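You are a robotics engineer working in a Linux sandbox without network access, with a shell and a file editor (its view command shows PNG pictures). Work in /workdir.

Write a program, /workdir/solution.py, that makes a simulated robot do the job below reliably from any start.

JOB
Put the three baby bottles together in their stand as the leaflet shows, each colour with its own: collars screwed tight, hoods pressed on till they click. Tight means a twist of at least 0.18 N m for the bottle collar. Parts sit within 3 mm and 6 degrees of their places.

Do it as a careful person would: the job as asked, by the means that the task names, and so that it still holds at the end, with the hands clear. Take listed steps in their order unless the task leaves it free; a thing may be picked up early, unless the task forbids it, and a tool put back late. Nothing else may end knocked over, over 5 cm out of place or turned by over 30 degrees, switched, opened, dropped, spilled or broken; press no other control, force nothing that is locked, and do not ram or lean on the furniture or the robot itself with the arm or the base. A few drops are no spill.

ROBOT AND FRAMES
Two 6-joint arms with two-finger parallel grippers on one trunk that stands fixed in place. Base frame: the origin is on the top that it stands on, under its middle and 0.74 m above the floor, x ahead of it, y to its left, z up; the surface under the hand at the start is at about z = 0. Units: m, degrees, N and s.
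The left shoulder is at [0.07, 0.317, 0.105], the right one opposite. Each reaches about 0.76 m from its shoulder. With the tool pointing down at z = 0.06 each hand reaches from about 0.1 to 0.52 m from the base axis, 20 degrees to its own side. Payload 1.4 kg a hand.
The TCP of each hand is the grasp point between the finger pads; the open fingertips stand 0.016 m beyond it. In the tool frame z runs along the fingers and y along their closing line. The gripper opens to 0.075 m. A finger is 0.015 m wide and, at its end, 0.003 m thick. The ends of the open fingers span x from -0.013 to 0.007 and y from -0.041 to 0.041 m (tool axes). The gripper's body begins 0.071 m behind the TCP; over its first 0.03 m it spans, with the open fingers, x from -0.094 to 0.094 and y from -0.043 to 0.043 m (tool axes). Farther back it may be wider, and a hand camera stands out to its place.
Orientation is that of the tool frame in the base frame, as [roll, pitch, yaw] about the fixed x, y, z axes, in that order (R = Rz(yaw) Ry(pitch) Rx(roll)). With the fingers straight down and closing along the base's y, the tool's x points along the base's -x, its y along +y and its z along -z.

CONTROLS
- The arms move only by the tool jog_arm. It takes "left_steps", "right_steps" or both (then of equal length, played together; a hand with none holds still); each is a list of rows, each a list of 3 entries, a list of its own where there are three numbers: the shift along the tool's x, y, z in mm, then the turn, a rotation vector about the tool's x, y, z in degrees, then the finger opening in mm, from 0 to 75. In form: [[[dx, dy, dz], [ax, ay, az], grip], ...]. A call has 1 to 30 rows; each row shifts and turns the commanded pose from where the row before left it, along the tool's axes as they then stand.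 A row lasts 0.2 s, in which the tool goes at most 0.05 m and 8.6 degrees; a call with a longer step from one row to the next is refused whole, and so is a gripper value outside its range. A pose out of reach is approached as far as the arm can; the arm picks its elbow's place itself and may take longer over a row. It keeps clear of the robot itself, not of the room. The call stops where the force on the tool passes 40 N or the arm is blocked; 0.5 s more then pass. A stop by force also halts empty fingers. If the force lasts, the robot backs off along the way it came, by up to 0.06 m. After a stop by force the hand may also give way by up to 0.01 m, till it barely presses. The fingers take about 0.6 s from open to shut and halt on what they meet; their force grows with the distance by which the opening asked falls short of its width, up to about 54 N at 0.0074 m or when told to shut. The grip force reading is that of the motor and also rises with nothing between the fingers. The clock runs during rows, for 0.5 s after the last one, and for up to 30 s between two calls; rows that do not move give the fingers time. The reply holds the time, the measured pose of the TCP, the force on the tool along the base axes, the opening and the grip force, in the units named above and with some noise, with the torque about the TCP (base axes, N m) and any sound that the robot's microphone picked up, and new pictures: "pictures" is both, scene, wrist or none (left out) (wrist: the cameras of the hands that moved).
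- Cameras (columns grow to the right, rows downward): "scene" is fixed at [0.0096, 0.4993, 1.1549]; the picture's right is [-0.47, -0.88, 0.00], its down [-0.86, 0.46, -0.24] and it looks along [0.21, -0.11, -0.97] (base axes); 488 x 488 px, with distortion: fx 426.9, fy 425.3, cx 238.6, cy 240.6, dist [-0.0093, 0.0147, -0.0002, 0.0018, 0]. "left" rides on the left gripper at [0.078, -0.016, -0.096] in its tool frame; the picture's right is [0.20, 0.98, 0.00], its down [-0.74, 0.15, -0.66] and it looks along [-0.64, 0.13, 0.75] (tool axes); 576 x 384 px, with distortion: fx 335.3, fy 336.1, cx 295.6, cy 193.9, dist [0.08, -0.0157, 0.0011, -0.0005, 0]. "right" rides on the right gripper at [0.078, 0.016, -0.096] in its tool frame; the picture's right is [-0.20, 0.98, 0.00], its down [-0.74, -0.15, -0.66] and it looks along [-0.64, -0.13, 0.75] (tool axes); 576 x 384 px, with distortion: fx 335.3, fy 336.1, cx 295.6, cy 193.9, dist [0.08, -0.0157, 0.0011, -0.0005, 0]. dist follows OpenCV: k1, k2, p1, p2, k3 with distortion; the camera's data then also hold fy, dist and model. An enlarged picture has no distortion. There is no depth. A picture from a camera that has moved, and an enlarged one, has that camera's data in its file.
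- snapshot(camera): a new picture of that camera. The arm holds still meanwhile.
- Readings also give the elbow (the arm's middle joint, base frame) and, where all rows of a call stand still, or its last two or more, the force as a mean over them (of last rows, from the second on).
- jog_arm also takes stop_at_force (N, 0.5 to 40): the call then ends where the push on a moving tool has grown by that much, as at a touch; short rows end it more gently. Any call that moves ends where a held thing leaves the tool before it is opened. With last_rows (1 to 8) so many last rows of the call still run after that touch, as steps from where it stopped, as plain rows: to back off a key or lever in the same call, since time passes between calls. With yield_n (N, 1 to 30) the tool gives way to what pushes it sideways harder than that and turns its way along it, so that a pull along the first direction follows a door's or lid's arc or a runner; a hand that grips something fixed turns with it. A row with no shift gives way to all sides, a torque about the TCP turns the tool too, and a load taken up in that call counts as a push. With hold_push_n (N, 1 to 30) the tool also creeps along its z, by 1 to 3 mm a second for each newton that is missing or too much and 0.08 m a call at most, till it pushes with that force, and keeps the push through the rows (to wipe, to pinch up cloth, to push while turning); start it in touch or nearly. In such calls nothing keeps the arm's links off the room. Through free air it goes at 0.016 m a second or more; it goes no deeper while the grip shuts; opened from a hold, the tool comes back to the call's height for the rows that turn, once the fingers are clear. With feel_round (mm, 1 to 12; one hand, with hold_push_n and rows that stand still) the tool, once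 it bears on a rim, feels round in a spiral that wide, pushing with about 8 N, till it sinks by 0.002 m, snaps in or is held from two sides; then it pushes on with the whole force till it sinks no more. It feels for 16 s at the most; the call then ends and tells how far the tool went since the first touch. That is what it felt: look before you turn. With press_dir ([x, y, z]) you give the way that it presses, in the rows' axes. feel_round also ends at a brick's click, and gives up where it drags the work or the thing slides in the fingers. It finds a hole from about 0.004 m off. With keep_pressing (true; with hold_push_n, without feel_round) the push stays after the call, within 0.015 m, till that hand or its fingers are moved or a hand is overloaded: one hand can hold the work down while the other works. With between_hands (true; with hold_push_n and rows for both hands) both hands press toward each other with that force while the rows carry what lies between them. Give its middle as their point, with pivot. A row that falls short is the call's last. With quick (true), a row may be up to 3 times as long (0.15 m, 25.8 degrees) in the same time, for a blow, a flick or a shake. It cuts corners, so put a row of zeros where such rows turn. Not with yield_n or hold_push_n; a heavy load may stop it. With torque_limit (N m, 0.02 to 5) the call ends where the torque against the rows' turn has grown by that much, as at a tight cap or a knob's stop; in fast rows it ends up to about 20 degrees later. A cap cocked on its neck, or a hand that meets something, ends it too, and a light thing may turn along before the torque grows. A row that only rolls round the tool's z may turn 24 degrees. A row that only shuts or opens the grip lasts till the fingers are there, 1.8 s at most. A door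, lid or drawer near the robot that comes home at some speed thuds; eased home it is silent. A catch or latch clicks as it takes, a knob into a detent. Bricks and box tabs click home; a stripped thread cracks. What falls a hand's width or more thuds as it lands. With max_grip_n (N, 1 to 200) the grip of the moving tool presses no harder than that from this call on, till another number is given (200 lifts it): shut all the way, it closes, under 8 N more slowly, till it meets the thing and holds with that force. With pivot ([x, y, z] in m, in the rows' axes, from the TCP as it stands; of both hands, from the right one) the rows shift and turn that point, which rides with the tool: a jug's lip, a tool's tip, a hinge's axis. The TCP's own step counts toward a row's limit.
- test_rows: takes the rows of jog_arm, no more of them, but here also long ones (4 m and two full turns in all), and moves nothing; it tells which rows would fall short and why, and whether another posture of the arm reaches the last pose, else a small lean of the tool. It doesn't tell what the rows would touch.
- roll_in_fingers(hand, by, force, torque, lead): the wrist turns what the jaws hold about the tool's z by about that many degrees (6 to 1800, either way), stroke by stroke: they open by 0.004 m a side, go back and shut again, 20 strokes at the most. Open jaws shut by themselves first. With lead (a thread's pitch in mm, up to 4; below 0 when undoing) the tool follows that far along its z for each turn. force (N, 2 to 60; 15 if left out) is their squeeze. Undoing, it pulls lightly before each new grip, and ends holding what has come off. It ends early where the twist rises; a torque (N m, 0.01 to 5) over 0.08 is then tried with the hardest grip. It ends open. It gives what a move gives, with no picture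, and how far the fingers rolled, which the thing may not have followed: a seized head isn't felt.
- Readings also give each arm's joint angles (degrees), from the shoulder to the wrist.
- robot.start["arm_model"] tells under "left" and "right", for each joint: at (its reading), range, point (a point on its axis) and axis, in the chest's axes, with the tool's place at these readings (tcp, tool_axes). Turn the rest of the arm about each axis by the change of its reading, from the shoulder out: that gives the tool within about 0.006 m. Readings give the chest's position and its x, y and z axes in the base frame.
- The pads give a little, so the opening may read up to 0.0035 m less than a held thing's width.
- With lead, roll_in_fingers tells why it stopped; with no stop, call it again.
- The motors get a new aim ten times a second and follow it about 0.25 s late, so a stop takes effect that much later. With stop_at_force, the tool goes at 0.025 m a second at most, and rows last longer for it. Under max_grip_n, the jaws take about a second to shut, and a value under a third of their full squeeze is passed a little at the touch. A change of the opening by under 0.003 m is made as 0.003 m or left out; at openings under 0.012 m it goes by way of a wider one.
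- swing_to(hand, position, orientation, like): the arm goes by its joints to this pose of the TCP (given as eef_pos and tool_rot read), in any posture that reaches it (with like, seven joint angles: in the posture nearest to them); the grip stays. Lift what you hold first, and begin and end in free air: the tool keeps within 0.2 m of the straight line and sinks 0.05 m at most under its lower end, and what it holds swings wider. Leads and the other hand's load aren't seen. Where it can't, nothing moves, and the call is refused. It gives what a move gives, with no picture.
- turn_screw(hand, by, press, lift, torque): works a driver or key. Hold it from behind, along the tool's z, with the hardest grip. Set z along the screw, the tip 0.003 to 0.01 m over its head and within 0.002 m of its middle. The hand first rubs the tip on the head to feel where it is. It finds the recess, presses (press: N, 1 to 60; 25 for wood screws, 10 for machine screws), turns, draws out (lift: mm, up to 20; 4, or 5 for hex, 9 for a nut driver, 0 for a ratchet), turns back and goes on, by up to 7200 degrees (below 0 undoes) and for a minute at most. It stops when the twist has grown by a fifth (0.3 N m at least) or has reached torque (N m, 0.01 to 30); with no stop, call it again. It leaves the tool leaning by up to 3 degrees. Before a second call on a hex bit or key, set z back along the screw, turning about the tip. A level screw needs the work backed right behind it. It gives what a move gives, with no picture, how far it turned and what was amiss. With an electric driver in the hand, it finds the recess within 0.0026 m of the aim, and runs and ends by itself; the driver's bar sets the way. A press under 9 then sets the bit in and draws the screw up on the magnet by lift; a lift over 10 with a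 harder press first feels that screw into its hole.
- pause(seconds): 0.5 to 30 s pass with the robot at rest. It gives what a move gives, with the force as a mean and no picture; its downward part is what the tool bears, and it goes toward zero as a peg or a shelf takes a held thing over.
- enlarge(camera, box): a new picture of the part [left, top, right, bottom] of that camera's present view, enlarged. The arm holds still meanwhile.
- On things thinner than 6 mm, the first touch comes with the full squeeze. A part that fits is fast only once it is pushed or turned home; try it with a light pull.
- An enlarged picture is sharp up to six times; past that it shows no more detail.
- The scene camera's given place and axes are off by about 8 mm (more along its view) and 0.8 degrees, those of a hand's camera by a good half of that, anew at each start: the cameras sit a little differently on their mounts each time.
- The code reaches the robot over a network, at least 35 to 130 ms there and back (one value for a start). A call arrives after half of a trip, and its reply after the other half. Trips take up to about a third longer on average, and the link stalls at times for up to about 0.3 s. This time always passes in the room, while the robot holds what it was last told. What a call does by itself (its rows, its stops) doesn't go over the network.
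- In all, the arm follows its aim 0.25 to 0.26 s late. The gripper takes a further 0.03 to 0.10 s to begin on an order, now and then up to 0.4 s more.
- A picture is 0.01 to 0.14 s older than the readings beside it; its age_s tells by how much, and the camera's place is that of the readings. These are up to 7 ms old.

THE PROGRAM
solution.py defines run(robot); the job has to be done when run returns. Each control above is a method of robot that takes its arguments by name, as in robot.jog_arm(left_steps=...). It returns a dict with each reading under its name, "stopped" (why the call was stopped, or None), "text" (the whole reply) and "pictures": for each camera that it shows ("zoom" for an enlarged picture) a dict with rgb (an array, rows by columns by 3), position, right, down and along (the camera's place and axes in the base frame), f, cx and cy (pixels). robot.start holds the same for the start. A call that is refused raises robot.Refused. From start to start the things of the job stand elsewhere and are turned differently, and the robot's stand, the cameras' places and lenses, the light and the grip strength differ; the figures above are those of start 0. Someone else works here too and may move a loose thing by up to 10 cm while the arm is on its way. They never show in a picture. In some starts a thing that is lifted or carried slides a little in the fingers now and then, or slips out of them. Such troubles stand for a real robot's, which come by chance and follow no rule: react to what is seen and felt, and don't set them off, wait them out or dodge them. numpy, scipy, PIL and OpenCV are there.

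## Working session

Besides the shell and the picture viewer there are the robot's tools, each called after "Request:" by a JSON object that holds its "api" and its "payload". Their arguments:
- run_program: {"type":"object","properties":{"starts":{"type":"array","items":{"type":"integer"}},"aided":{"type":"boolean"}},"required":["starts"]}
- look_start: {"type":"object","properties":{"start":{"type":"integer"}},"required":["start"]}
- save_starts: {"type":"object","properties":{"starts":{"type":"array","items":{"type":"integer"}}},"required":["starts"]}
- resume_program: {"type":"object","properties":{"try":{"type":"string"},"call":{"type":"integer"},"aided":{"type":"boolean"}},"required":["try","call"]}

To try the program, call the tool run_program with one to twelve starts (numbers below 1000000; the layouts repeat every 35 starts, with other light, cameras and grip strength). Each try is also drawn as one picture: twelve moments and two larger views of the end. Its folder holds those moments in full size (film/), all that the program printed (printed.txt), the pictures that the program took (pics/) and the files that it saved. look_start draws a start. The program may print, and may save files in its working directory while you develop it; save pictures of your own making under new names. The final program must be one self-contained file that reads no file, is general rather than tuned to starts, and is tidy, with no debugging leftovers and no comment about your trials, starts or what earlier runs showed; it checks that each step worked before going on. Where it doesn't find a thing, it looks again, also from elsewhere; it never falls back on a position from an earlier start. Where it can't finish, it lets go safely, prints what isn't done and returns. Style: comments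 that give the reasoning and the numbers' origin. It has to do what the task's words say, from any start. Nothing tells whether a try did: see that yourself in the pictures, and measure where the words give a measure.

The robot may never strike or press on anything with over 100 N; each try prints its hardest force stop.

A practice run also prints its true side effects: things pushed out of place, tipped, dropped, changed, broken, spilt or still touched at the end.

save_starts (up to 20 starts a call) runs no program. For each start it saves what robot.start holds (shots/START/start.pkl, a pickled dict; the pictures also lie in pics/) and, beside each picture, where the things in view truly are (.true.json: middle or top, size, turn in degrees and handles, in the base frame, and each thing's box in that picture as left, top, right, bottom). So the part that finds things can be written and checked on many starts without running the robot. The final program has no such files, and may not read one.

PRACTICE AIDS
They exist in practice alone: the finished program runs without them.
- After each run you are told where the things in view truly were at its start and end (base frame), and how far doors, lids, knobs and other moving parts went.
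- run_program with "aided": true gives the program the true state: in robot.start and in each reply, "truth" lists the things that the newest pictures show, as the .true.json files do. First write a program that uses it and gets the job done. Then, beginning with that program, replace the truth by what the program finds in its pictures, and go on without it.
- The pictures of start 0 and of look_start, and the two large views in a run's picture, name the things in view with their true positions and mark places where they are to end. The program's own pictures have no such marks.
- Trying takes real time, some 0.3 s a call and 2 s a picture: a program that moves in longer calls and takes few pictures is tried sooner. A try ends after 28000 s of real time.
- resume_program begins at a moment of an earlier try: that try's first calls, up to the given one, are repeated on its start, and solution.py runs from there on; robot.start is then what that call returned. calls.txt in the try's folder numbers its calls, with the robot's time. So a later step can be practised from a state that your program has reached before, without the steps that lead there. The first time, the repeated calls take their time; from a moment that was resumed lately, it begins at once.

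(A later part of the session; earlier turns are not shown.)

```bash
cd /workdir; cat src/17_hand.py src/18_faults.py src/20_sight.py
```

```text
# ------------------------------------------------------------------------------ the hand's shape

# Sections through a finger in mm, from its outline in the hand's pictures: z, least and most x,
# and how far its inner and outer face lie beyond half the opening.
FINGER = np.array([(16, -5.1, 6, 0, 2.7), (9.4, -11.7, 6, 0, 3.9), (-10.9, -30.2, 6.1, .9, 7.5),
                   (-48.6, -66.2, 6, 3.6, 23.3), (-57, -90, 7, 3, 27)])


def finger_pieces():
    """A finger as two convex wedges."""
    corners = np.array([[(x1, y0, z), (x1, y1, z), (x0, y0, z), (x0, min(y0 + 3, y1), z)]
                        for z, x0, x1, y0, y1 in FINGER]) / 1000
    return [ConvexHull(piece.reshape(-1, 3)) for piece in (corners[:3], corners[2:])]


def finger_balls():
    balls = []
    for z in (14.5, 10.5, 5, -2, -10, -20, -33, -48):
        x0, x1, y0, y1 = (np.interp(-z, -FINGER[:, 0], FINGER[:, i]) for i in (1, 2, 3, 4))
        r = (y1 - y0) / 2
        count = int((x1 - x0 - 2 * r) / max(5, 1.5 * r)) + 2
        balls += [(x, y0 + r, z, r) for x in np.linspace(x0 + r, x1 - r, count)]
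    return np.array(balls) / 1000


FINGER_PIECES, FINGER_BALLS = finger_pieces(), finger_balls()


def behind_fingers(eye, points, opening):
    """Which of the points the fingers hide from the eye; all in tool axes."""
    hidden = np.zeros(len(points), bool)
    for flip in ([1, 1, 1], [1, -1, 1]):
        for piece in FINGER_PIECES:
            normals, offsets = piece.equations[:, :3], piece.equations[:, 3] - .0008
            outside = normals @ (eye * flip - [0, opening / 2, 0]) + offsets
            rate = ((points - eye) * flip) @ normals.T
            cross = -outside / np.where(rate == 0, 1e-12, rate)
            enter, leave = np.where(rate < 0, cross, 0).max(1), np.where(rate >= 0, cross, 1).min(1)
            hidden |= enter < np.minimum(leave, 1)
    return hidden


def hand_balls(side, opening, load=None):
    """Fingers, body, camera stalk and whatever is held (a Thing in tool axes): rows x, y, z, r."""
    y = .016 if side == "right" else -.016
    finger = FINGER_BALLS + [0, opening / 2, 0, 0]
    balls = [finger, finger * [1, -1, 1, 1],
             [(x, s * .028, -.075, .018) for x in (-.078, -.044, -.01) for s in (-1, 0, 1)],
             [(-.044, 0, z, .045) for z in (-.11, -.14, -.17)],
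             [(.082, y, -.1, .019), (.055, y / 2, -.11, .016), (.025, 0, -.115, .018)]]
    for r, low, high in BULK[load.kind] if load else ():
        heights = np.linspace(low + r / 2, high - r / 2, int((high - low) / max(r, 12)) + 1)
        balls.append([(*load.at(h / 1000), 1.1 * r / 1000) for h in heights])
    return np.concatenate(balls)


# ------------------------------------------------------------------------------ the arms' faults
# What separates an arm's readings from the truth, and the size to expect of each: the joints'
# zero offsets, their sag per N m, half their play, a rest that wanders as the posture changes,
# the shift and turn of the camera's mount, and a shift of the whole arm.

OFFSET, SAG, PLAY, WANDER, MOUNT_SHIFT, MOUNT_TURN, FOOT = (
    slice(a, b) for a, b in ((0, 6), (6, 12), (12, 18), (18, 24), (24, 27), (27, 30), (30, 33)))
FAULT_SPREAD = np.r_[rad([.5, .5, .5, 2.3, 2, 2.2]), rad([1e-3, .05, .07, .3, 1, 1e-3]), rad([.12] + [.05] * 5),
                     rad([.07, .07, .07, .12, .12, .12]), [.005] * 3, rad([.5] * 3), [.003] * 3]


def joint_error(motors, slack, faults):
    return (faults[..., OFFSET] + faults[..., SAG] * weight_torque(motors)
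            + faults[..., PLAY] * slack + faults[..., WANDER])


def fault_covariance():
    """The readings put the TCP within a few mm although the wrist is degrees off: so, with the
    tool upright in the middle of the arm's range, the shift makes up for the joints' errors."""
    middle = np.array([.34, 0, .13])
    q = inverse(0, middle, about(1, np.pi))
    mixing = np.diag(FAULT_SPREAD)
    mixing[FOOT] -= jacobian(0, q, middle).T @ (mixing[OFFSET] + weight_torque(q)[:, None] * mixing[SAG])
    return mixing @ mixing.T


# ------------------------------------------------------------------------------ pictures
# Colours are told by their tint, log(R/G) and log(B/G), taken against that of the wooden top, so
# that neither the light nor a camera's cast matters. Of the tint's two parts, `cold` runs from
# pink to green and `deep` from blue over grey and wood to yellow.

GRIPPER_ROW = 335                                   # from this row on the hand sees its own body


def tint(rgb):
    light = np.log(rgb + 4)
    return light[..., [0, 2]] - light[..., 1:2]


def blur(image, width):
    return cv2.GaussianBlur(image.astype(np.float32), (0, 0), width)


def sample(image, at):
    at = at.astype(np.float32)
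    return cv2.remap(image, at[..., 0], at[..., 1], cv2.INTER_LINEAR, borderMode=cv2.BORDER_REPLICATE)


def wood_tint(views):
    """The commonest of the brownish tints."""
    pixels = np.concatenate([blur(view.rgb, 1.5)[::3, ::3].reshape(-1, 3) for view in views])
    counts, reds, blues = np.histogram2d(*tint(pixels[pixels[:, 1] > 50]).T, 120, [[0, .6], [-.8, -.2]])
    i, j = np.unravel_index(blur(counts, 4).argmax(), counts.shape)
    return np.float32([reds[i] + .0025, blues[j] + .0025])


def undistorted(picture):
    """The picture as a plain pinhole camera would take it, and which of its pixels are real."""
    lens = np.array([[picture["f"], 0, picture["cx"]], [0, picture["fy"], picture["cy"]], [0, 0, 1]])
    plain = lens.copy()
    plain[1, 1] = picture["f"]
    maps = cv2.initUndistortRectifyMap(lens, np.array(picture["dist"], float), None, plain,
                                       picture["rgb"].shape[1::-1], cv2.CV_32FC1)
    real = cv2.remap(np.ones(maps[0].shape, np.uint8), *maps, cv2.INTER_NEAREST)
    real[GRIPPER_ROW:] = 0
    return (cv2.remap(picture["rgb"], *maps, cv2.INTER_CUBIC, borderMode=cv2.BORDER_REPLICATE),
            cv2.erode(real, np.ones((7, 7)), borderValue=0))


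class View:
    """A hand camera's picture, with the arm's readings at that moment."""

    def __init__(self, arm, picture):
        self.arm, self.motors, self.slack, self.opening = arm, arm.motors, arm.slack.copy(), arm.opening
        self.f, self.centre = picture["f"], np.array([picture["cx"], picture["cy"]])
        self.rgb, self.real = undistorted(picture)

    def developed(self):
        """A copy that also tells how much each pixel looks like each of the parts' colours."""
        view = copy(self)
        view.develop()
        return view

    def develop(self):
        self.image = blur(self.rgb, .7)
        red, blue = np.moveaxis(tint(self.image) - self.arm.wood, -1, 0)
        self.cold, self.deep = cold, deep = -.87 * red - .48 * blue, .48 * red - .87 * blue
        self.fingers = self.finger_mask()
        lit = ramp(self.image.max(2), 18, 35)
        # A teat is only 0.04 colder than the wood and the boards, so their level is taken locally.
        smooth, level = blur(cold, 1.3), np.zeros((96, 144), np.float32)
        small, usable = smooth[::4, ::4], ((self.image[..., 1] > 50) & ~self.fingers)[::4, ::4]
        for band in (.03, .02, .018, .018):
            plain = usable & (abs(small - level) < band)
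            level = blur(small * plain, 6) / (blur(plain, 6) + 1e-3)
        above = smooth - cv2.resize(level, cold.shape[::-1])
        self.likeness = {name: (lit * like).astype(np.float32) for name, like in {
            "green": ramp(cold - .6 * np.maximum(deep, 0), .1, .45) * ramp(deep, -.6, -.45),
            "pink": ramp(-cold, .08, .32),
            "yellow": ramp(deep, .2, .6) * ramp(cold, .03, .15),
            "blue": ramp(-deep, .38, .58) * ramp(cold, 0, .05) * ramp(-cold, -.45, -.3),
            "beige": ramp(above, .008, .03) * ramp(-above, -.14, -.09) * ramp(deep, -.24, -.14)
            * ramp(-deep, -.4, -.28)}.items()}

    def finger_mask(self):
        place, axes = self.arm.camera()
        mask = np.zeros_like(self.real)
        for flip in ([1, 1, 1], [1, -1, 1]):
            for piece in FINGER_PIECES:
                corners = self.pixel(((piece.points + [0, self.opening / 2, 0]) * flip - place) @ axes)
                cv2.fillConvexPoly(mask, cv2.convexHull(corners.round().astype(np.int32)), 1)
        return cv2.dilate(mask, np.ones((7, 7))) >= self.real

    def pose(self, faults=None):
        """The camera's true place and axes, for one set of faults or a stack of them."""
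        arm = self.arm
        faults = arm.faults if faults is None else faults
        p, R = forward(arm.foot(faults), self.motors + joint_error(self.motors, self.slack, faults))
        place, axes = arm.camera(faults)
        return p + apply(R, place), R @ axes

    def pixel(self, points):
        return points[..., :2] / np.maximum(points[..., 2:], .01) * self.f + self.centre

    def ray(self, pixels):
        return np.concatenate([(pixels - self.centre) / self.f, np.ones(pixels.shape[:-1] + (1,))], -1)

    def covers(self, pixels):
        return sample(self.real, pixels[None])[0] > 0

    def hidden(self, points):
        place, axes = self.arm.camera()
        return behind_fingers(place, points @ axes.T + place, self.opening)


# ------------------------------------------------------------------------------ fitting a part to a picture
# Here things are given in the camera's frame. A part's edges are of three sorts: its RIM against
# the background, a CREASE between two of its faces, and a printed LINE.

RIM, CREASE, LINE = range(3)
GOOD = .5                                           # share of edges that must match; true fits get 0.7 to 1
Edges = namedtuple("Edges", "points pixels normals lengths sorts share")
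Sighting = namedtuple("Sighting", "thing covariance score share")


def cast(thing, rays, outlines=OUTLINE):
    """Depth at which each ray meets the part's skin from outside (inf if not), and which piece of it."""
    inward = np.linalg.inv(thing.axes())
    (ox, oy, oz), (dx, dy, dz) = -inward @ thing.place, inward @ rays.T
    outline = np.array(outlines[thing.kind])[..., None] / 1000
    (r0, h0), (r1, h1) = outline[:-1].swapaxes(0, 1), outline[1:].swapaxes(0, 1)
    h1 = np.where(h0 == h1, h0 + 1e-5, h1)          # a flat face is a very blunt cone
    slope = (r1 - r0) / (h1 - h0)
    apex = r0 + slope * (oz - h0)
    a, b = dx * dx + dy * dy - (slope * dz) ** 2, ox * dx + oy * dy - apex * slope * dz
    with np.errstate(all="ignore"):
        t = (-b - np.sign(h1 - h0) * np.sqrt(b * b - a * (ox * ox + oy * oy - apex * apex))) / a
        h = oz + t * dz
        t = np.where(((h - h0) * (h - h1) <= 0) & (t > 0), t, np.inf)
    return t.min(0), t.argmin(0)


def edges_of(view, thing, others):
    """Points on the edges that the part shows, past the fingers and the other things."""
    axes = thing.axes()
    eye, outline = np.linalg.solve(axes, -thing.place), np.array(OUTLINE[thing.kind]) / 1000
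    printed = np.array(PRINTED.get(thing.kind, [])).reshape(-1, 2) / 1000
    points, strokes = [], []                        # each point stands for a short stroke of its edge
    for r, h in [*np.unique(outline[outline[:, 0] > 0], axis=0), *printed]:
        count = int(r / .0005) + 6
        x, y = np.cos(np.arange(count) * 2 * np.pi / count), np.sin(np.arange(count) * 2 * np.pi / count)
        if thing.kind == "bottle":                  # its far side is too pale through the plastic
            x, y = np.array([x, y])[:, x * eye[0] + y * eye[1] > r]
        points.append(np.c_[r * x, r * y, h + 0 * x])
        strokes.append(np.c_[-y, x, 0 * x] * 2 * np.pi * r / count)
    sorts = np.concatenate([np.full(len(p), LINE if i >= len(points) - len(printed) else RIM) for i, p in enumerate(points)])
    for (r0, h0), (r1, h1) in zip(outline, outline[1:]):
        grazing = (r0 + (r1 - r0) / (h1 - h0 + 1e-9) * (eye[2] - h0)) / (np.hypot(*eye[:2]) + 1e-9)
        count = int(np.hypot(r1 - r0, h1 - h0) / .0025) + 1
        for side in (1, -1) if abs(grazing) < 1 else ():
            out = about(2, np.arctan2(eye[1], eye[0]) + side * np.arccos(grazing))[:, 0]
            stroke = ((r1 - r0) * out + (h1 - h0) * UP) / count
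            points.append(r0 * out + h0 * UP + (np.arange(count)[:, None] + .5) * stroke)
            strokes.append(np.tile(stroke, (count, 1)))
    points, strokes = thing.place + np.concatenate(points) @ axes.T, np.concatenate(strokes) @ axes.T
    sorts = np.r_[sorts, np.full(len(points) - len(sorts), RIM)]
    if not len(points):
        return Edges(*[np.zeros(0)] * 5, 0)
    pixels = view.pixel(points)
    along = view.pixel(points + strokes / 2) - view.pixel(points - strokes / 2)
    lengths, normals, depth = norm(along, axis=1), unit(along[:, ::-1] * [1, -1]), points[:, 2]

    # A ray just on either side of each point tells what sort of edge it lies on, if any.
    aside = normals * np.maximum(.3, .00012 * view.f / depth)[:, None]
    reach, piece = (x.reshape(2, -1) for x in cast(thing, view.ray(np.r_[pixels - aside, pixels + aside])))
    hit, faces = np.isfinite(reach), unit(np.diff(outline, axis=0))
    normals[hit[1] & ~hit[0]] *= -1
    front = reach.min(0) > depth - .004
    rim = (hit[0] != hit[1]) & front & (sorts == RIM)
    crease = hit.all(0) & front & (reach.min(0) < depth + .004) & (sorts == RIM)
    crease &= ((faces[piece[0]] * faces[piece[1]]).sum(1) < .8) | (reach.max(0) > depth + .01)
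    sorts[crease] = CREASE
    whole = lengths[rim].sum() + 1e-9
    if thing.kind == "bottle":                      # end on, hardly anything of it shows
        whole /= max(ramp(np.hypot(*unit(eye - MIDDLE["bottle"] * UP)[:2]), .2, .5), .01)
    keep = (rim | crease | (sorts == LINE) & ~hit.any(0)) & view.covers(pixels) & (depth > .02)
    keep[keep] = ~view.hidden(points[keep])
    for other in others:
        if keep.any() and angle_between(unit(other.middle()), unit(thing.middle())) < (
                .075 / norm(other.middle()) + .065 / norm(thing.middle())):
            at = np.nonzero(keep)[0]
            beyond = cast(other, view.ray(pixels[at] + 3 * normals[at]))[0]
            keep[at] = cast(other, view.ray(pixels[at] - 2 * normals[at]), COVER)[0] > depth[at] - .002
            if other.colour == thing.colour:
                sorts[at[np.isfinite(beyond) & (sorts[at] == RIM)]] = CREASE
    return Edges(points[keep], pixels[keep], normals[keep], lengths[keep], sorts[keep], lengths[rim & keep].sum() / whole)


def edge_evidence(view, edges, colour, span, faint):
    """Along each edge point's normal: where the picture has edges, and how well they suit."""
    steps = np.arange(-span - 3, span + 3.1, .5)
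    across, sorts = edges.normals[:, None, ::-1] * [1, -1], edges.sorts[:, None]
    at = edges.pixels[:, None] + steps[:, None] * edges.normals[:, None]

    def profile(image):
        return (sample(image, at - 1.5 * across) + sample(image, at) + sample(image, at + 1.5 * across)) / 3

    rgb, like = profile(view.image), profile(view.likeness[colour])
    change = norm(rgb[:, 7:-5] - rgb[:, 5:-7], axis=2)
    contrast = change / (rgb[:, 6:-6].mean(2) + 25)
    inside, outside = like[:, 1:-11], like[:, 11:-1]
    # A teat's edge against wood has a third of the contrast of the coloured parts' edges.
    sharp = np.minimum(contrast / (.06 if colour == "beige" else .18), 1) * .8 + .2 * np.minimum(2 * contrast, 1)
    suits = np.where(sorts == RIM, np.maximum(inside - outside, np.maximum(.1 * inside, .45 * faint)) * sharp,
                     .6 * np.maximum(np.minimum(inside, outside), .6 * faint) * np.minimum(contrast / .2, 1))
    if (sorts == LINE).any():
        ink = profile(.6 * view.deep + .4 * view.cold if colour == "yellow" else view.cold) * (-1 if colour == "pink" else 1)
        ridge = ink[:, 6:-6] - np.maximum(ink[:, 1:-11], ink[:, 11:-1])
        suits, change = np.where(sorts == LINE, .8 * ramp(ridge, .01, .08), suits), np.where(sorts == LINE, ink[:, 6:-6], change)
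    before, here, after = change[:, :-2], change[:, 1:-1], change[:, 2:]
    between = .25 * np.clip((before - after) / np.minimum(before - 2 * here + after, -1e-9), -1, 1)
    return steps[7:-7] + between, suits[:, 1:-1] * ((here >= after) & (here > before))


def edge_rates(view, edges, thing):
    """How far each edge point moves along its normal per change of the thing's state."""
    points, normals = edges.points, edges.normals
    pull = np.c_[normals, -(normals * points[:, :2]).sum(1) / points[:, 2]] * view.f / points[:, 2:]
    return np.c_[pull, np.cross(np.cross(points - thing.place, pull), thing.axis)]


def best_shift(view, edges, colour, reach, faint):
    """The shift in the picture that puts the most of the part's colour just inside its rim."""
    rim = np.nonzero(edges.sorts == RIM)[0][::2]
    step = max(1.5, reach / 12)
    grid = np.stack(np.meshgrid(*2 * [np.arange(-12, 13) * step]), -1).reshape(-1, 1, 2)
    grid = grid[norm(grid[:, 0], axis=1) <= reach]

    def sides(image, wide):
        return [sample(image, edges.pixels[rim] + grid + way * wide * edges.normals[rim]) for way in (-1, 1)]

    gain = sum(np.subtract(*sides(view.likeness[colour], wide)) for wide in (1 + step / 2, 2 + 1.5 * step))
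    if faint:
        inside, outside = sides(view.image, .5 + step / 2)
        gain += 2 * ramp(norm(inside - outside, axis=2) / (inside.mean(2) + 25), .03, .15)
    return grid[np.argmax(gain @ edges.lengths[rim] * (1 - .3 * (norm(grid[:, 0], axis=1) / reach) ** 2)), 0]


def fit(view, guess, covariance, others=(), faint=False):
    """Draw a guess with this covariance onto the picture's edges. None if too little of it shows.
    For a part whose tint is `faint`, any edge counts for something."""
    thing = guess.carried(np.zeros(3), np.eye(3))
    scale = view.f / max(thing.middle()[2], .03)
    belief = np.linalg.inv(4 * covariance + guess.spread(.003, rad(4)))
    for stage, span in enumerate((0, 7, 5, 3.5, 2.5)):
        edges = edges_of(view, thing, others)
        if (edges.sorts == RIM).sum() < 8:
            return None
        rates = edge_rates(view, edges, thing)
        if stage == 0:
            doubt = np.sqrt(np.einsum("ij,jk,ik->i", rates, covariance, rates)[edges.sorts == RIM].mean())
            thing.place += np.r_[best_shift(view, edges, thing.colour, np.clip(3 * doubt, 4, 50), faint) / scale, 0]
            continue
        span *= max(1, scale / 1800)
        offsets, suits = edge_evidence(view, edges, thing.colour, round(span), faint)
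        change = np.zeros(6)
        # Each point is drawn to the edges near it, and "near" narrows from round to round.
        for near in span * np.array([.6, .4, .3, .22]):
            off = offsets - (rates @ change)[:, None]
            pulls = suits * np.exp(-.5 * (off / near) ** 2)
            total = pulls.sum(1) + .15
            weights = np.minimum(edges.lengths, 4) / 12 / total / near ** 2      # one independent value in 12 px
            information = rates.T @ (rates * (weights * pulls.sum(1))[:, None]) + belief
            change = np.linalg.solve(information, rates.T @ (weights * (pulls * offsets).sum(1))
                                     + belief @ (guess.state() - thing.state()))
        thing.nudge(change)
    matched = (np.minimum(2 * suits, 1) * (abs(off) < 1 + .0003 * scale)).max(1)
    counts = edges.lengths * np.array([1, .15, .3])[edges.sorts]
    # The outlines and the lens are good to about 0.2 mm across the view and 0.6 % along it.
    floor = thing.spread(.0002 + .25 / scale, rad(.8))
    floor[:3, :3] += np.outer(thing.middle(), thing.middle()) * .006 ** 2
    floor[3:, 3:] += np.outer(thing.axis, thing.axis)
    return Sighting(thing, np.linalg.inv(information) + floor, matched @ counts / counts.sum(), edges.share)


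def silhouette(view, thing, step=2):
    """A grid of pixels round the part, and which of them it covers."""
    middle = thing.middle()
    reach = {"vent": .068, "teat": .033}.get(thing.kind, .042) * view.f * norm(middle) / middle[2] ** 2
    ticks = np.arange(-reach, reach, max(step, reach / 22))
    grid = view.pixel(middle) + np.stack(np.meshgrid(ticks, ticks), -1)
    return grid, np.isfinite(cast(thing, view.ray(grid.reshape(-1, 2)))[0]).reshape(grid.shape[:2])


def resting_axes(kind, dropped):
    """The ways in which a part may lie about: upright, with one side up on a board's edge, or on
    its side. A vent then rests on flange and tip, a teat on flange and nipple."""
    ways = [(0, 1)] + [(18, 6)] * (kind in ("teat", "collar", "hood"))
    if kind in ("bottle", "vent") or dropped and kind != "ring":
        ways.append(({"vent": 78, "teat": 113}.get(kind, 90), 16))
    if dropped and kind in ("vent", "collar", "hood"):
        ways.append((180, 1))
    return [about(2, 2 * np.pi * i / count) @ about(1, rad(tilt)) @ UP for tilt, count in ways for i in range(count)]


def overlap(view, thing, patch, centre=None):
    """Common share of a patch and a part's silhouette; given the patch's centre, the part is
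    first moved onto it."""
    grid, covered = silhouette(view, thing)
    size, area = covered.sum() * (grid[0, 1, 0] - grid[0, 0, 0]) ** 2, patch.sum()
    if not .35 * size < area < 2.5 * size:
        return 0
    if centre is not None:
        shift = centre - grid[covered].mean(0)
        grid, thing.place = grid + shift, thing.place + np.r_[shift * thing.middle()[2] / view.f, 0]
    common = sample(patch, grid)[covered].mean() * size
    return common / (size + area - common)


def discover(view, known, wanted, dropped):
    """Sightings of parts in the coloured patches that the known things do not account for."""
    p, R = view.pose()
    found = []
    for colour in sorted({colour for colour, _ in wanted}):
        like = blur(view.likeness[colour], 1) * ~view.fingers
        for thing in known:
            if thing.colour == colour:
                grid, covered = silhouette(view, thing)
                for x, y in grid[covered]:
                    cv2.circle(like, (round(x), round(y)), int(grid[0, 1, 0] - grid[0, 0, 0]) + 3, 0, -1)
        # Streaks in the wood are as pale as a teat, but narrow.
        patches = cv2.morphologyEx(np.uint8(like > .5), cv2.MORPH_OPEN, np.ones((7, 7) if colour == "beige" else (2, 2)))
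        count, labels, boxes, centres = cv2.connectedComponentsWithStats(patches)
        for label in range(1, count):
            ray = R @ view.ray(centres[label])
            spot = p - ray * p[2] / min(ray[2], -1e-3)
            if boxes[label, cv2.CC_STAT_AREA] < 150 or norm(spot - p) > .6 or not -.1 < spot[0] < .8:
                continue
            patch, sightings = np.float32(labels == label), []
            for kind in KINDS[colour]:
                guesses = []
                for axis in resting_axes(kind, (colour, kind) in dropped):
                    thing = Thing(kind, colour, np.zeros(3), axis)
                    thing.place[2] = BOARD / 2 - thing.lowest()[2]
                    thing.place += p + ray * (thing.middle()[2] - p[2]) / ray[2] - thing.middle()
                    thing = thing.within(p, R)
                    guesses.append((overlap(view, thing, patch, centres[label]) + .1 * (axis[2] > .99), thing))
                for common, thing in sorted(guesses, key=lambda guess: -guess[0])[:4]:
                    sighting = common > .35 and fit(view, thing, thing.spread(np.array([.003, .003, .012]), rad(8)), known)
                    if sighting and sighting.share > .6:
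                        sightings.append((sighting.score * np.sqrt(overlap(view, sighting.thing, patch)), sighting))
            merit, sighting = max(sightings, key=lambda pair: pair[0], default=(0, None))
            if merit > GOOD and (colour, sighting.thing.kind) in wanted:
                found.append(sighting)
    return found


def mount_misfit(views):
    """The fingers are the one dark thing that stays put in all of an arm's pictures. Returns a
    function of the faults: how far (px) their modelled outline lies from that dark patch's."""
    view = views[0]
    grey = np.percentile([v.rgb.mean(2) for v in views], 70, axis=0).astype(np.float32)
    low, high = cv2.erode(grey, np.ones((7, 7))), cv2.dilate(grey, np.ones((7, 7)))
    dark = np.uint8(np.where(high > 1.7 * low, 2 * grey < low + high, grey < .55 * np.median(grey[:100])))
    dark = cv2.morphologyEx(dark, cv2.MORPH_CLOSE, np.ones((5, 5)))
    outside = blur(cv2.distanceTransform(1 - dark, cv2.DIST_L2, 0) - cv2.distanceTransform(dark, cv2.DIST_L2, 0), 1)
    z = np.r_[16, 16, np.arange(14, -40, -4)]
    x0, x1, y0, y1 = (np.interp(-z, -FINGER[:, 0], FINGER[:, i]) for i in (1, 2, 3, 4))
    ridges = np.r_[np.c_[x0, y0, z], np.c_[x1, y1, z]] / 1000 + [0, view.opening / 2, 0]
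    ridges = np.r_[ridges, ridges * [1, -1, 1]]

    def misfit(faults):
        place, axes = view.arm.camera(faults)
        pixels = view.pixel((ridges - place) @ axes)
        return map_coordinates(outside, pixels.T[::-1], order=1, mode="nearest") * ramp(GRIPPER_ROW - pixels[:, 1], 0, 20)

    return misfit
```

```bash
cd /workdir; cat src/30_world.py src/40_plan.py src/45_arm.py
```

```text
# ------------------------------------------------------------------------------ what is where

CELL = .003
SURE = 1.2                                          # credit that no single picture can give


class World:
    """One Kalman filter over both arms' faults and all things' places and axes. Each sighting thus
    both finds a thing and calibrates the arm, and the newest one counts most where the hand now is."""

    def __init__(self, arms):
        self.arms, self.things = arms, []
        self.covariance = block_diag(fault_covariance(), fault_covariance())
        self.looked_from = {arm: arm.motors for arm in arms}
        self.last_seen = {}                         # where each sort of part last went missing
        self.dropped = set()                        # the sorts that may lie any way up

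    def rows(self, member):
        size = len(FAULT_SPREAD)
        if member in self.arms:
            return size * self.arms.index(member) + np.arange(size)
        return 2 * size + 6 * self.things.index(member) + np.arange(6)

    def add(self, thing, shift, tilt):
        self.things.append(thing)
        self.covariance = block_diag(self.covariance, thing.spread(shift, tilt))

    def remove(self, thing):
        for axis in (0, 1):
            self.covariance = np.delete(self.covariance, self.rows(thing), axis)
        self.things.remove(thing)

    def lose(self, thing):
        if thing.rested or thing.holder:
            place = thing.holder.pose()[0] if thing.holder else thing.place
            self.last_seen.setdefault((thing.colour, thing.kind), []).append(place)
        self.remove(thing)

    def renew(self, thing, pose, shift, tilt, holder=None):
        """Start a thing afresh at the pose of another."""
        self.remove(thing)
        thing.place, thing.axis, thing.dent, thing.holder = pose.place, pose.axis, pose.dent, holder
        self.add(thing, shift, tilt)

    def shake(self, things, shift, tilt=0.):
        """These things may have been moved a little, all as one."""
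        rows = np.concatenate([self.rows(thing) for thing in things])
        self.covariance[np.ix_(rows, rows)] += np.tile(things[0].spread(shift, tilt), (len(things),) * 2)

    def joined(self, rates):
        whole = np.zeros((len(next(iter(rates.values()))), len(self.covariance)))
        for member, rate in rates.items():
            whole[:, self.rows(member)] = rate
        return whole

    def learn(self, rates, misfit, noise, limit=np.inf):
        """Take in a measurement that misses its forecast by `misfit` and changes with the members at
        these rates. One that is off by many times the spread counts less; beyond `limit`, not at all."""
        rates = self.joined(rates)
        shared = self.covariance @ rates.T
        spread = rates @ shared + noise
        surprise = misfit @ np.linalg.solve(spread, misfit)
        if surprise > limit:
            return False
        gain = np.linalg.solve(spread * max(1, surprise / (6 + 2 * len(misfit))), shared.T).T
        self.covariance = self.covariance - gain @ shared.T
        self.covariance = (self.covariance + self.covariance.T) / 2
        change = gain @ misfit
        for arm in self.arms:
            arm.faults = arm.faults + change[self.rows(arm)]
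        for thing in self.things:
            thing.nudge(change[self.rows(thing)])
        return True

    def learn_mount(self, views):
        arm, misfit = views[0].arm, mount_misfit(views)
        mount, faults = slice(MOUNT_SHIFT.start, MOUNT_TURN.stop), np.zeros(len(FAULT_SPREAD))

        def residuals(x):
            return np.r_[misfit(np.r_[faults[:mount.start], x * FAULT_SPREAD[mount], 0, 0, 0]) / 2, x]

        for softness in (10, 3, .7):
            best = least_squares(residuals, faults[mount] / FAULT_SPREAD[mount], loss="cauchy", f_scale=softness, diff_step=None,
                                 jac=lambda x: np.array([residuals(x + e) - residuals(x - e) for e in .02 * np.eye(6)]).T / .04)
            faults[mount] = best.x * FAULT_SPREAD[mount]
        arm.faults[mount], rows = faults[mount], self.rows(arm)[mount]
        self.covariance[np.ix_(rows, rows)] = (np.linalg.inv(best.jac.T @ best.jac + np.eye(6))
                                               * np.outer(FAULT_SPREAD[mount], FAULT_SPREAD[mount]))
        return best

    def rest(self, thing):
        """A loose thing touches the table or a board; a ring stands level on its plate."""
        thing.rested = True
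        if thing.kind == "ring":
            self.learn({thing: np.eye(6)[2:5]}, np.r_[BOARD, 0, 0] - thing.state()[2:5], np.diag([.0003, .002, .002]) ** 2, 60)
            return
        r, h, z = thing.lowest()
        rate = np.r_[UP, -r * unit(thing.axis[:2]), h]
        self.learn({thing: rate[None]}, np.array([BOARD / 2 - z]), np.array([[.004 ** 2]]), 16)

    def tie(self, thing, base, height, shift, tilt):
        """The thing sits on the other's axis at this height, within a shift and a tilt."""
        rate = np.eye(6) + height * np.eye(6, k=3)
        self.learn({thing: np.eye(6), base: -rate}, rate @ base.state() - thing.state(),
                   np.diag(np.r_[shift, tilt, tilt, 1] ** 2))

    def forecast(self, view, thing):
        """The thing in the camera's frame, and how that changes with the arm's faults and its own state."""
        arm, small = view.arm, 1e-5
        faults = arm.faults + np.r_[[0 * arm.faults], small * np.eye(len(arm.faults))]
        p, R = arm.camera(faults) if thing.holder else view.pose(faults)
        states = np.c_[apply(R.swapaxes(1, 2), thing.place - p), thing.axis @ R]
        return thing.within(p[0], R[0]), {arm: (states[1:] - states[0]).T / small, thing: block_diag(R[0].T, R[0].T)}

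    def take_in(self, view, thing, sighting, limit):
        guess, rates = self.forecast(view, thing)
        return self.learn(rates, sighting.thing.state() - guess.state(), sighting.covariance, limit)

    def in_view(self, view):
        """The things in front of the camera, each in the camera's frame."""
        pose, camera = view.pose(), view.arm.camera()
        seen = {t: t.within(*camera if t.holder else pose) for t in self.things if t.holder in (None, view.arm)}
        return {t: s for t, s in seen.items() if .03 < s.middle()[2] and norm(s.middle()) < .6
                and (abs(s.middle()[:2]) - .03 < s.middle()[2] * view.centre / view.f).all()}

    def drift(self, view):
        """What was learnt of the wander fades over some 30 degrees of the joints' way."""
        arm, rows = view.arm, self.rows(view.arm)[WANDER]
        kept = np.exp(-norm(view.motors - self.looked_from[arm]) / rad(30) - .01)
        self.looked_from[arm], arm.faults[WANDER] = view.motors, kept * arm.faults[WANDER]
        self.covariance[rows] *= kept
        self.covariance[:, rows] *= kept
        self.covariance[rows, rows] += (1 - kept ** 2) * FAULT_SPREAD[WANDER] ** 2

    def track(self, view, thing):
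        """Follow a known thing into a view: its score, 0 if it is missing, None if it is hidden."""
        guess, rates = self.forecast(view, thing)
        rates = self.joined(rates)
        others = [seen for t, seen in self.in_view(view).items() if t is not thing]
        sighting = fit(view, guess, rates @ self.covariance @ rates.T, others, thing.kind == "teat")
        if not sighting or sighting.share < .25:
            return None
        if sighting.score < GOOD or not self.take_in(view, thing, sighting, 60):
            if sighting.share < .6:
                return None
            thing.credit -= SURE * sighting.share
            return 0
        thing.credit = min(thing.credit + sighting.score * sighting.share, 1.9 * SURE)
        thing.best = max(thing.best, sighting.score * min(sighting.share + .2, 1))
        if thing.kind == "bottle" and not thing.holder and thing.axis[2] < .5:
            # Its coloured band is the same both ways round; only the measuring lines tell.
            twin = fit(view, sighting.thing.reversed(), sighting.covariance * 1e-6, others)
            thing.sense += (sighting.score - twin.score) * sighting.share if twin else 0
            if thing.sense < 0:
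                thing.sense *= -1
                self.renew(thing, thing.reversed(), .003, rad(4))
        return sighting.score

    def missing(self):
        """The sorts of part of which not all are known for sure."""
        sure = [(t.colour, t.kind) for t in self.things if t.credit > SURE or t.seated or t.holder]
        return {(colour, kind) for colour in KINDS for kind in KINDS[colour]
                if sure.count((colour, kind)) < (3 if kind in ("vent", "teat") else 1)}

    def study(self, view, covered=()):
        """Bring everything up to date from a view; returns what `track` said of each thing."""
        self.drift(view)
        # The plainest things come first, so that the faint ones are sought in a narrow place.
        order = sorted(self.in_view(view), key=lambda t: (not t.holder, t.kind in ("bottle", "teat"), -t.credit))
        shown = {thing: self.track(view, thing) for thing in order if thing not in covered}
        # A loose thing that fits poorly may be of another kind, or tilted: it is sought anew.
        poor = [t for t, score in shown.items() if score is not None and not (t.seated or t.holder)
                and score < .8 and t.best < .9]
        wanted = self.missing() | {(t.colour, kind) for t in poor for kind in KINDS[t.colour]}
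        known = [seen for t, seen in self.in_view(view).items() if t not in poor and shown.get(t) != 0 or t.seated or t.holder]
        for sighting in discover(view, known, wanted, self.dropped):
            thing = sighting.thing.carried(*view.pose())
            rivals = [t for t in self.things if not t.holder and t.colour == thing.colour
                      and norm(t.middle() - thing.middle()) < .028]
            if all(not t.seated and (shown.get(t) == 0 or sighting.score > max(shown.get(t) or 0, t.best - .05) + .06)
                   for t in rivals):
                for rival in rivals:
                    self.remove(rival)
                self.add(thing, .1, 1)
                self.take_in(view, thing, sighting, np.inf)
                thing.credit = thing.best = sighting.score * sighting.share
        for thing in [t for t in self.things if not (t.seated or t.holder)]:
            if thing.credit < .1:
                self.lose(thing)
            elif thing.credit > SURE and not thing.rested:
                self.rest(thing)
        return shown


class Table:
    """What the pictures show of the top itself, averaged over all views on a grid of 3 mm: where it
    is bare wood, how deep its tint is, and where it is black at the height of the pegs' holes."""

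    def __init__(self):
        self.cells = np.stack(np.meshgrid(np.arange(0, .7, CELL), np.arange(-.9, .92, CELL), indexing="ij"), -1)
        self.sums, self.counts = np.zeros((2, 3) + self.cells.shape[:2], np.float32)

    def add(self, view):
        p, R = view.pose()
        grey = view.image.mean(2)
        wood = (abs(view.cold) < .07) & (abs(view.deep) < .2)
        around = cv2.medianBlur(grey.astype(np.uint8), 25)
        hole = ramp(1 - grey / (around + 5.), .45, .65) * (blur(wood, 6) < .5)
        for layer, (z, image) in enumerate(((0, wood), (0, np.clip(view.deep, -.25, .1)), (PEG_TOP, hole))):
            points = (self.cells - p[:2]) @ R[:2] + (z - p[2]) * R[2]
            pixels = view.pixel(points)
            usable = sample(np.float32(~view.fingers), pixels) * (norm(points, axis=-1) < .5)
            self.sums[layer] += usable * sample(np.float32(image), pixels)
            self.counts[layer] += usable

    def mean(self, layer):
        return self.sums[layer] / (self.counts[layer] + .5)

    def spots(self, radius):
        """Places 3 cm apart with bare wood all round."""
        clearing = CELL * cv2.distanceTransform(np.uint8(self.mean(0) > .5), cv2.DIST_L2, 0)
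        return self.cells[::10, ::10][clearing[::10, ::10] > radius]

    def leaflet_foot(self, middle):
        """Behind the stand, the leaflet begins with a step from the wood's tint to the paper's."""
        band, x = abs(self.cells[0, :, 1] - middle) < .18, self.cells[:, 0, 0]
        deep = blur(self.mean(1), 1)[:, band]
        step = np.clip(np.roll(deep, 3, 0) - np.roll(deep, -3, 0), 0, .15).mean(1)
        return x[np.argmax(step * (x > .42) * (x < .62))]

    def pegs(self, things, leaflet):
        """The row of three black spots that is not made of collars, print or the robot's screws."""
        black = np.minimum(blur(self.mean(2), 1), .3)
        x, y = np.moveaxis(self.cells, -1, 0)
        black[(x < .12) | (x > leaflet[0] - .03) & (y > leaflet[1]) & (y < leaflet[2]) | (y < leaflet[1])] = 0
        for thing in things:
            if thing.kind == "collar":
                black[norm(self.cells - thing.place[:2], axis=-1) < .045] = 0
        rows = []
        for step in PEG_PITCH * about(2, rad(np.arange(0, 180, 1.5)))[:, :2, 0]:
            shift = np.round(step / CELL).astype(int)
            total = black + np.roll(black, shift, (0, 1)) + np.roll(black, -shift, (0, 1))
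            rows.append((total.max(), self.cells.reshape(-1, 2)[total.argmax()] + np.outer([-1, 0, 1], step)))
        return max(rows, key=lambda row: row[0])[1]


# ------------------------------------------------------------------------------ keeping clear
# The hand is a heap of balls in tool axes, the things in the room are cylinders.

LINK = .045                                         # half the thickness of the arm's links


def link_balls(foot, q):
    """Points along the upper arm, forearm and wrist."""
    points = chain(foot, q)[0]
    along = np.array([.25, .5, .75, 1])[:, None]
    balls = [points[..., i, None, :] * (1 - along) + points[..., i + 1, None, :] * along for i in (1, 2)]
    return np.concatenate(balls + [points[..., 4:5, :]], -2)


class Room:
    """What an arm has to keep clear of: things, rods (end, end, radius), the leaflet (x of its foot,
    least and most y), the wall on the right (its y) and everything below the floor."""

    def __init__(self, things, rods, leaflet, wall, floor):
        rows = [(*t.at((low + high) / 2000), *t.axis, r / 1000, (high - low) / 2000)
                for t in things for r, low, high in BULK[t.kind]]
        rows += [(*(a + b) / 2, *unit(b - a), r, norm(b - a) / 2) for a, b, r in rods]
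        self.solids, self.leaflet, self.wall, self.floor = np.array(rows), leaflet, wall, floor

    def gap(self, points, radii, most=.035):
        """The least free space (up to `most`) round each set of balls in a stack; not the floor's."""
        x_foot, y_low, y_high = self.leaflet
        x, y, z = np.moveaxis(points, -1, 0)
        # The leaflet leans back by 30 degrees and is 0.27 m high; the back wall is 0.17 m behind its foot.
        gaps = np.maximum(np.maximum((x_foot - x) * .87 + z * .5, z - .28), np.maximum(y_low - y, y - y_high))
        gaps = np.minimum(gaps, np.minimum(x_foot + .15 - x, y - self.wall))
        gaps = np.minimum(gaps - radii, most).reshape(-1)
        flat, radii = points.reshape(-1, 3), np.broadcast_to(radii, x.shape).reshape(-1)
        reach = np.hypot(self.solids[:, 6], self.solids[:, 7]) + most
        near = ((self.solids[:, :3] > flat.min(0) - LINK - reach[:, None])
                & (self.solids[:, :3] < flat.max(0) + LINK + reach[:, None])).all(1)
        solids, reach = self.solids[near], reach[near]
        apart = (flat * flat).sum(1)[:, None] - 2 * flat @ solids[:, :3].T + (solids[:, :3] ** 2).sum(1)
        i, j = np.nonzero(apart < (reach + radii[:, None]) ** 2)
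        v, solid = flat[i] - solids[j, :3], solids[j]
        h = (v * solid[:, 3:6]).sum(1)
        out, over = np.sqrt(np.maximum(apart[i, j] - h * h, 0)) - solid[:, 6], abs(h) - solid[:, 7]
        d = np.minimum(np.maximum(out, over), 0) + np.hypot(np.maximum(out, 0), np.maximum(over, 0))
        np.minimum.at(gaps, i, d - radii[i])
        return gaps.reshape(x.shape).min(-1)

    def gap_at(self, foot, q, balls):
        """Free space round arm and hand in each of these postures, also to the floor and the arm itself."""
        if len(q) > 200:
            return np.r_[self.gap_at(foot, q[:200], balls), self.gap_at(foot, q[200:], balls)]
        p, R = forward(foot, q)
        hand, links = p[:, None] + balls[:, :3] @ R.swapaxes(1, 2), link_balls(foot, q)
        own = np.hypot(norm(hand[..., :2] - foot[:2], axis=-1), np.maximum(hand[..., 2] - .11, 0)) - .06
        for k in range(3):
            own = np.minimum(own, norm(hand - links[:, k, None], axis=-1) - .04)
        # The fingertips have to come down to the table, and to touch it does no harm.
        low = hand[..., 2] + .02 * (norm(balls[:, :3], axis=1) < .06)
        gaps = np.minimum(np.minimum(own, low - self.floor) - balls[:, 3], links[:, 2:, 2:].min(1) - LINK - self.floor)
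        return np.minimum(gaps.min(1), self.gap(np.concatenate([hand, links], 1), np.r_[balls[:, 3], [LINK] * 9]))


def steps_between(q0, q1, shift, angle):
    """Postures on the joints' straight way, no farther apart than a shift and a turn of the tool."""
    fine = np.linspace(0, 1, 25)
    p, R = forward(0, q0 + fine[:, None] * (q1 - q0))
    cost = np.maximum(norm(np.diff(p, axis=0), axis=1) / shift,
                      norm(turn_of(R[:-1].swapaxes(1, 2) @ R[1:]), axis=1) / angle)
    cost = np.r_[0, np.cumsum(np.maximum(cost, abs(q1 - q0).max() / 24 / (1.5 * angle)) + 1e-9)]
    t = np.interp(np.linspace(0, cost[-1], int(cost[-1]) + 2), cost, fine)
    return q0 + t[1:, None] * (q1 - q0)


def route(arm, q1, room, margin=.025):
    """Corners of a way with `margin` of free space; near its ends, with what the ends have."""
    q0, foot, balls = arm.posture(), arm.foot(), arm.balls()
    ends = room.gap_at(foot, np.array([q0, q1]), balls)
    tips = forward(foot, np.array([q0, q1]))[0]

    def clear(a, b):
        q = steps_between(a, b, .015, .1)
        away = norm(forward(foot, q)[0][:, None] - tips, axis=-1)
        needed = np.minimum((ends - .002 + .2 * away).min(1), margin)
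        return all((room.gap_at(foot, q[i::3], balls) >= needed[i::3]).all() for i in range(min(3, len(q))))

    if clear(q0, q1):
        return [q1]
    # Corners are drawn round the straight way, with the arm raised more often than not.
    corners = q0 + CHANCE.uniform(-.1, 1.1, (600, 1)) * (q1 - q0)
    corners += CHANCE.uniform(.1, 1, (600, 1)) * CHANCE.normal([0, -.3, -.2, -.1, 0, 0], [.3, .4, .4, .4, .25, .25], (600, 6))
    corners = corners[arm.leeway(corners) > .05]
    corners = corners[room.gap_at(foot, corners, balls) > margin]
    corners = corners[np.argsort(norm(corners - q0, axis=1) + norm(corners - q1, axis=1))][:150]
    firsts, seconds = [], []
    for q in corners:
        out, back = clear(q0, q), clear(q, q1)
        if out and back:
            return [q, q1]
        for a, b in [(q, b) for b in seconds[:3] if out] + [(a, q) for a in firsts[:3] if back]:
            if clear(a, b):
                return [a, b, q1]
        firsts += [q] * int(out)
        seconds += [q] * int(back)
    raise Trouble(f"no free way for the {arm.side} arm")


# ------------------------------------------------------------------------------ driving an arm

# From pressing a fingertip on the table: the motors' stiffness (N m/rad), and how far friction
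# alone may leave each of them short of its aim.
STIFFNESS = np.array([350, 350, 350, 20, 12, 10])
STICKING = rad([.3, .4, .4, 1, .5, .5])


class Arm:
    """One arm. Poses and postures are the true ones, that is the readings put right by `faults`."""

    def __init__(self, robot, side):
        self.robot, self.side = robot, side
        self.faults = np.zeros(len(FAULT_SPREAD))
        self.slack = np.zeros(6)                    # which flank of its play each joint rests on
        self.grip, self.heard, self.wood = .075, "", None
        self.load, self.gripped = None, None        # the held part, and its pose when it was gripped
        self.read(robot.start)
        self.aim = self.motors.copy()               # the posture that the motors were last given
        p, R = forward(BASE[side], self.motors)
        place, axes = camera_pose(robot.start["pictures"][side])
        self.mount = R.T @ (place - p), R.T @ axes

    def read(self, reply):
        self.reply = reply
        self.heard += str(reply.get("heard") or "")
        j = self.reading("joint angles")
        self.motors = rad([j[0], j[1], j[3], j[4], j[5] - 90, j[6]])
        if self.side == "left":
            self.motors *= [-1, 1, 1, 1, -1, -1]
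        # The pose is given more finely than the joint angles are.
        fine = inverse(BASE[self.side], self.reading("eef_pos"),
                       Rotation.from_euler("xyz", rad(self.reading("tool_rot"))).as_matrix())
        if abs(fine - self.motors).max() < .003:
            self.motors = fine
        self.opening = float(self.reading("opening"))

    def reading(self, name):
        return np.array(self.reply[f"{self.side}_{name}"])

    def posture(self):
        return self.motors + joint_error(self.motors, self.slack, self.faults)

    def foot(self, faults=None):
        return BASE[self.side] + (self.faults if faults is None else faults)[..., FOOT]

    def pose(self):
        return forward(self.foot(), self.posture())

    def camera(self, faults=None):
        """The camera's true place and axes on the tool."""
        faults = self.faults if faults is None else faults
        return self.mount[0] + faults[..., MOUNT_SHIFT], turn(faults[..., MOUNT_TURN]) @ self.mount[1]

    def snapshot(self):
        return View(self, self.robot.snapshot(camera=self.side)["pictures"][self.side])

    def motors_for(self, q):
        return q - joint_error(q - self.faults[OFFSET], 0, self.faults)

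    def leeway(self, q):
        """How far (rad) each posture of a stack is from the ends of the joints; -1 if there is none."""
        m = q - self.faults[OFFSET]
        room = np.minimum(m - LOWEST[self.side], HIGHEST[self.side] - m)
        room[..., 2] = np.minimum(room[..., 2], m[..., 2] - FOREARM_BEND - rad(12))     # arm stretched
        return np.nan_to_num(room.min(-1), nan=-1)

    def balls(self):
        return hand_balls(self.side, max(self.opening, self.grip), self.load)

    def play(self, aims, rest=2, **options):
        """Send the motors through these postures; True if nothing stopped them."""
        aims = np.array([self.aim, *aims])
        aims = np.concatenate([aims] + rest * [aims[-1:]])
        p, R = forward(0, aims)
        back = R[:-1].swapaxes(1, 2)
        rows = [[shift.tolist(), angle.tolist(), 1000 * self.grip] for shift, angle in
                zip(1000 * apply(back, np.diff(p, axis=0)), deg(turn_of(back @ R[1:])))]
        before = self.motors
        for first in range(0, len(rows), 30):
            self.read(self.robot.jog_arm(**{f"{self.side}_steps": rows[first:first + 30]}, **options))
            if self.reply["stopped"]:
                break
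        stopped = bool(self.reply["stopped"])
        # A joint rests on the flank that its last sizeable move pushed it to.
        way = np.array([before] if stopped else [before, *aims[1:]])
        for j in range(6):
            far = np.nonzero(abs(way[:, j] - self.motors[j]) > rad(1))[0]
            moved = self.motors[j] - way[far[-1] if len(far) else 0, j]
            self.slack[j] = np.clip(self.slack[j] - moved / rad(.2), -1, 1)
        self.aim = self.motors.copy() if stopped else aims[-1]
        return not stopped

    def follow(self, corners):
        """Go through true postures in free air, each joint straight from one to the next."""
        aims = [self.aim]
        for q in corners:
            aims += list(steps_between(aims[-1], self.motors_for(q), .046, rad(8)))
        # Half steps at both ends keep the start and the stop soft.
        if len(aims) > 3:
            aims = [aims[0], .6 * aims[0] + .4 * aims[1], *aims[1:-1], .3 * aims[-2] + .7 * aims[-1], aims[-1]]
        if not self.play(aims[1:]):
            raise Trouble(f"the {self.side} arm was {self.reply['stopped']}")
        # Rows are steps from an aim that no reading tells. More lag than friction explains is a wrong idea of it.
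        self.aim = self.motors + np.clip(self.aim - self.motors, -2 * STICKING, 2 * STICKING)

    def slide(self, p, R, step=.015, **options):
        """Move straight to a pose, `step` in each row; True if nothing stopped it."""
        p0, R0 = self.pose()
        w = turn_of(R @ R0.T)
        t = np.linspace(0, 1, int(max(norm(p - p0) / step, norm(w) / min(6 * step, .12))) + 2)[1:, None]
        q = inverse(self.foot(), p0 + t * (p - p0), turn(t * w) @ R0)
        if self.leeway(q).min() < -.02:
            raise Trouble(f"the {self.side} arm does not reach")
        # The motors' lag behind their aim is carried along, or the tool would swerve by as much.
        lag = self.aim - self.motors_for(self.posture())
        return self.play(self.motors_for(q) + lag + t * (np.clip(lag, -STICKING, STICKING) - lag), **options)

    def trim(self, p, R, within=.0007, tries=3):
        """Friction leaves the tool short of its aim: aim beyond by what is missing."""
        goal = inverse(self.foot(), p, R)
        for _ in range(tries):
            now, R_now = self.pose()
            if norm(now - p) < within and norm(turn_of(R_now.T @ R)) < 20 * within or np.isnan(goal).any():
                break
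            lag = self.aim - self.motors + np.clip(.9 * (goal - self.posture()), -.025, .025)
            self.play([self.motors + np.clip(lag, -3 * STICKING - .01, 3 * STICKING + .01)], rest=1)

    def yielding(self, q, point, force):
        """How far the joints give in these postures while a point on the tool pushes down. Aiming
        beyond by just that makes the push upright; a deeper aim alone would push along the hand."""
        p, R = forward(self.foot(), q)
        return -force * jacobian(self.foot(), q, p + R @ point)[..., 2] / STIFFNESS

    def set_grip(self, opening, force=200):
        self.grip = opening
        self.play([], max_grip_n=force)
```

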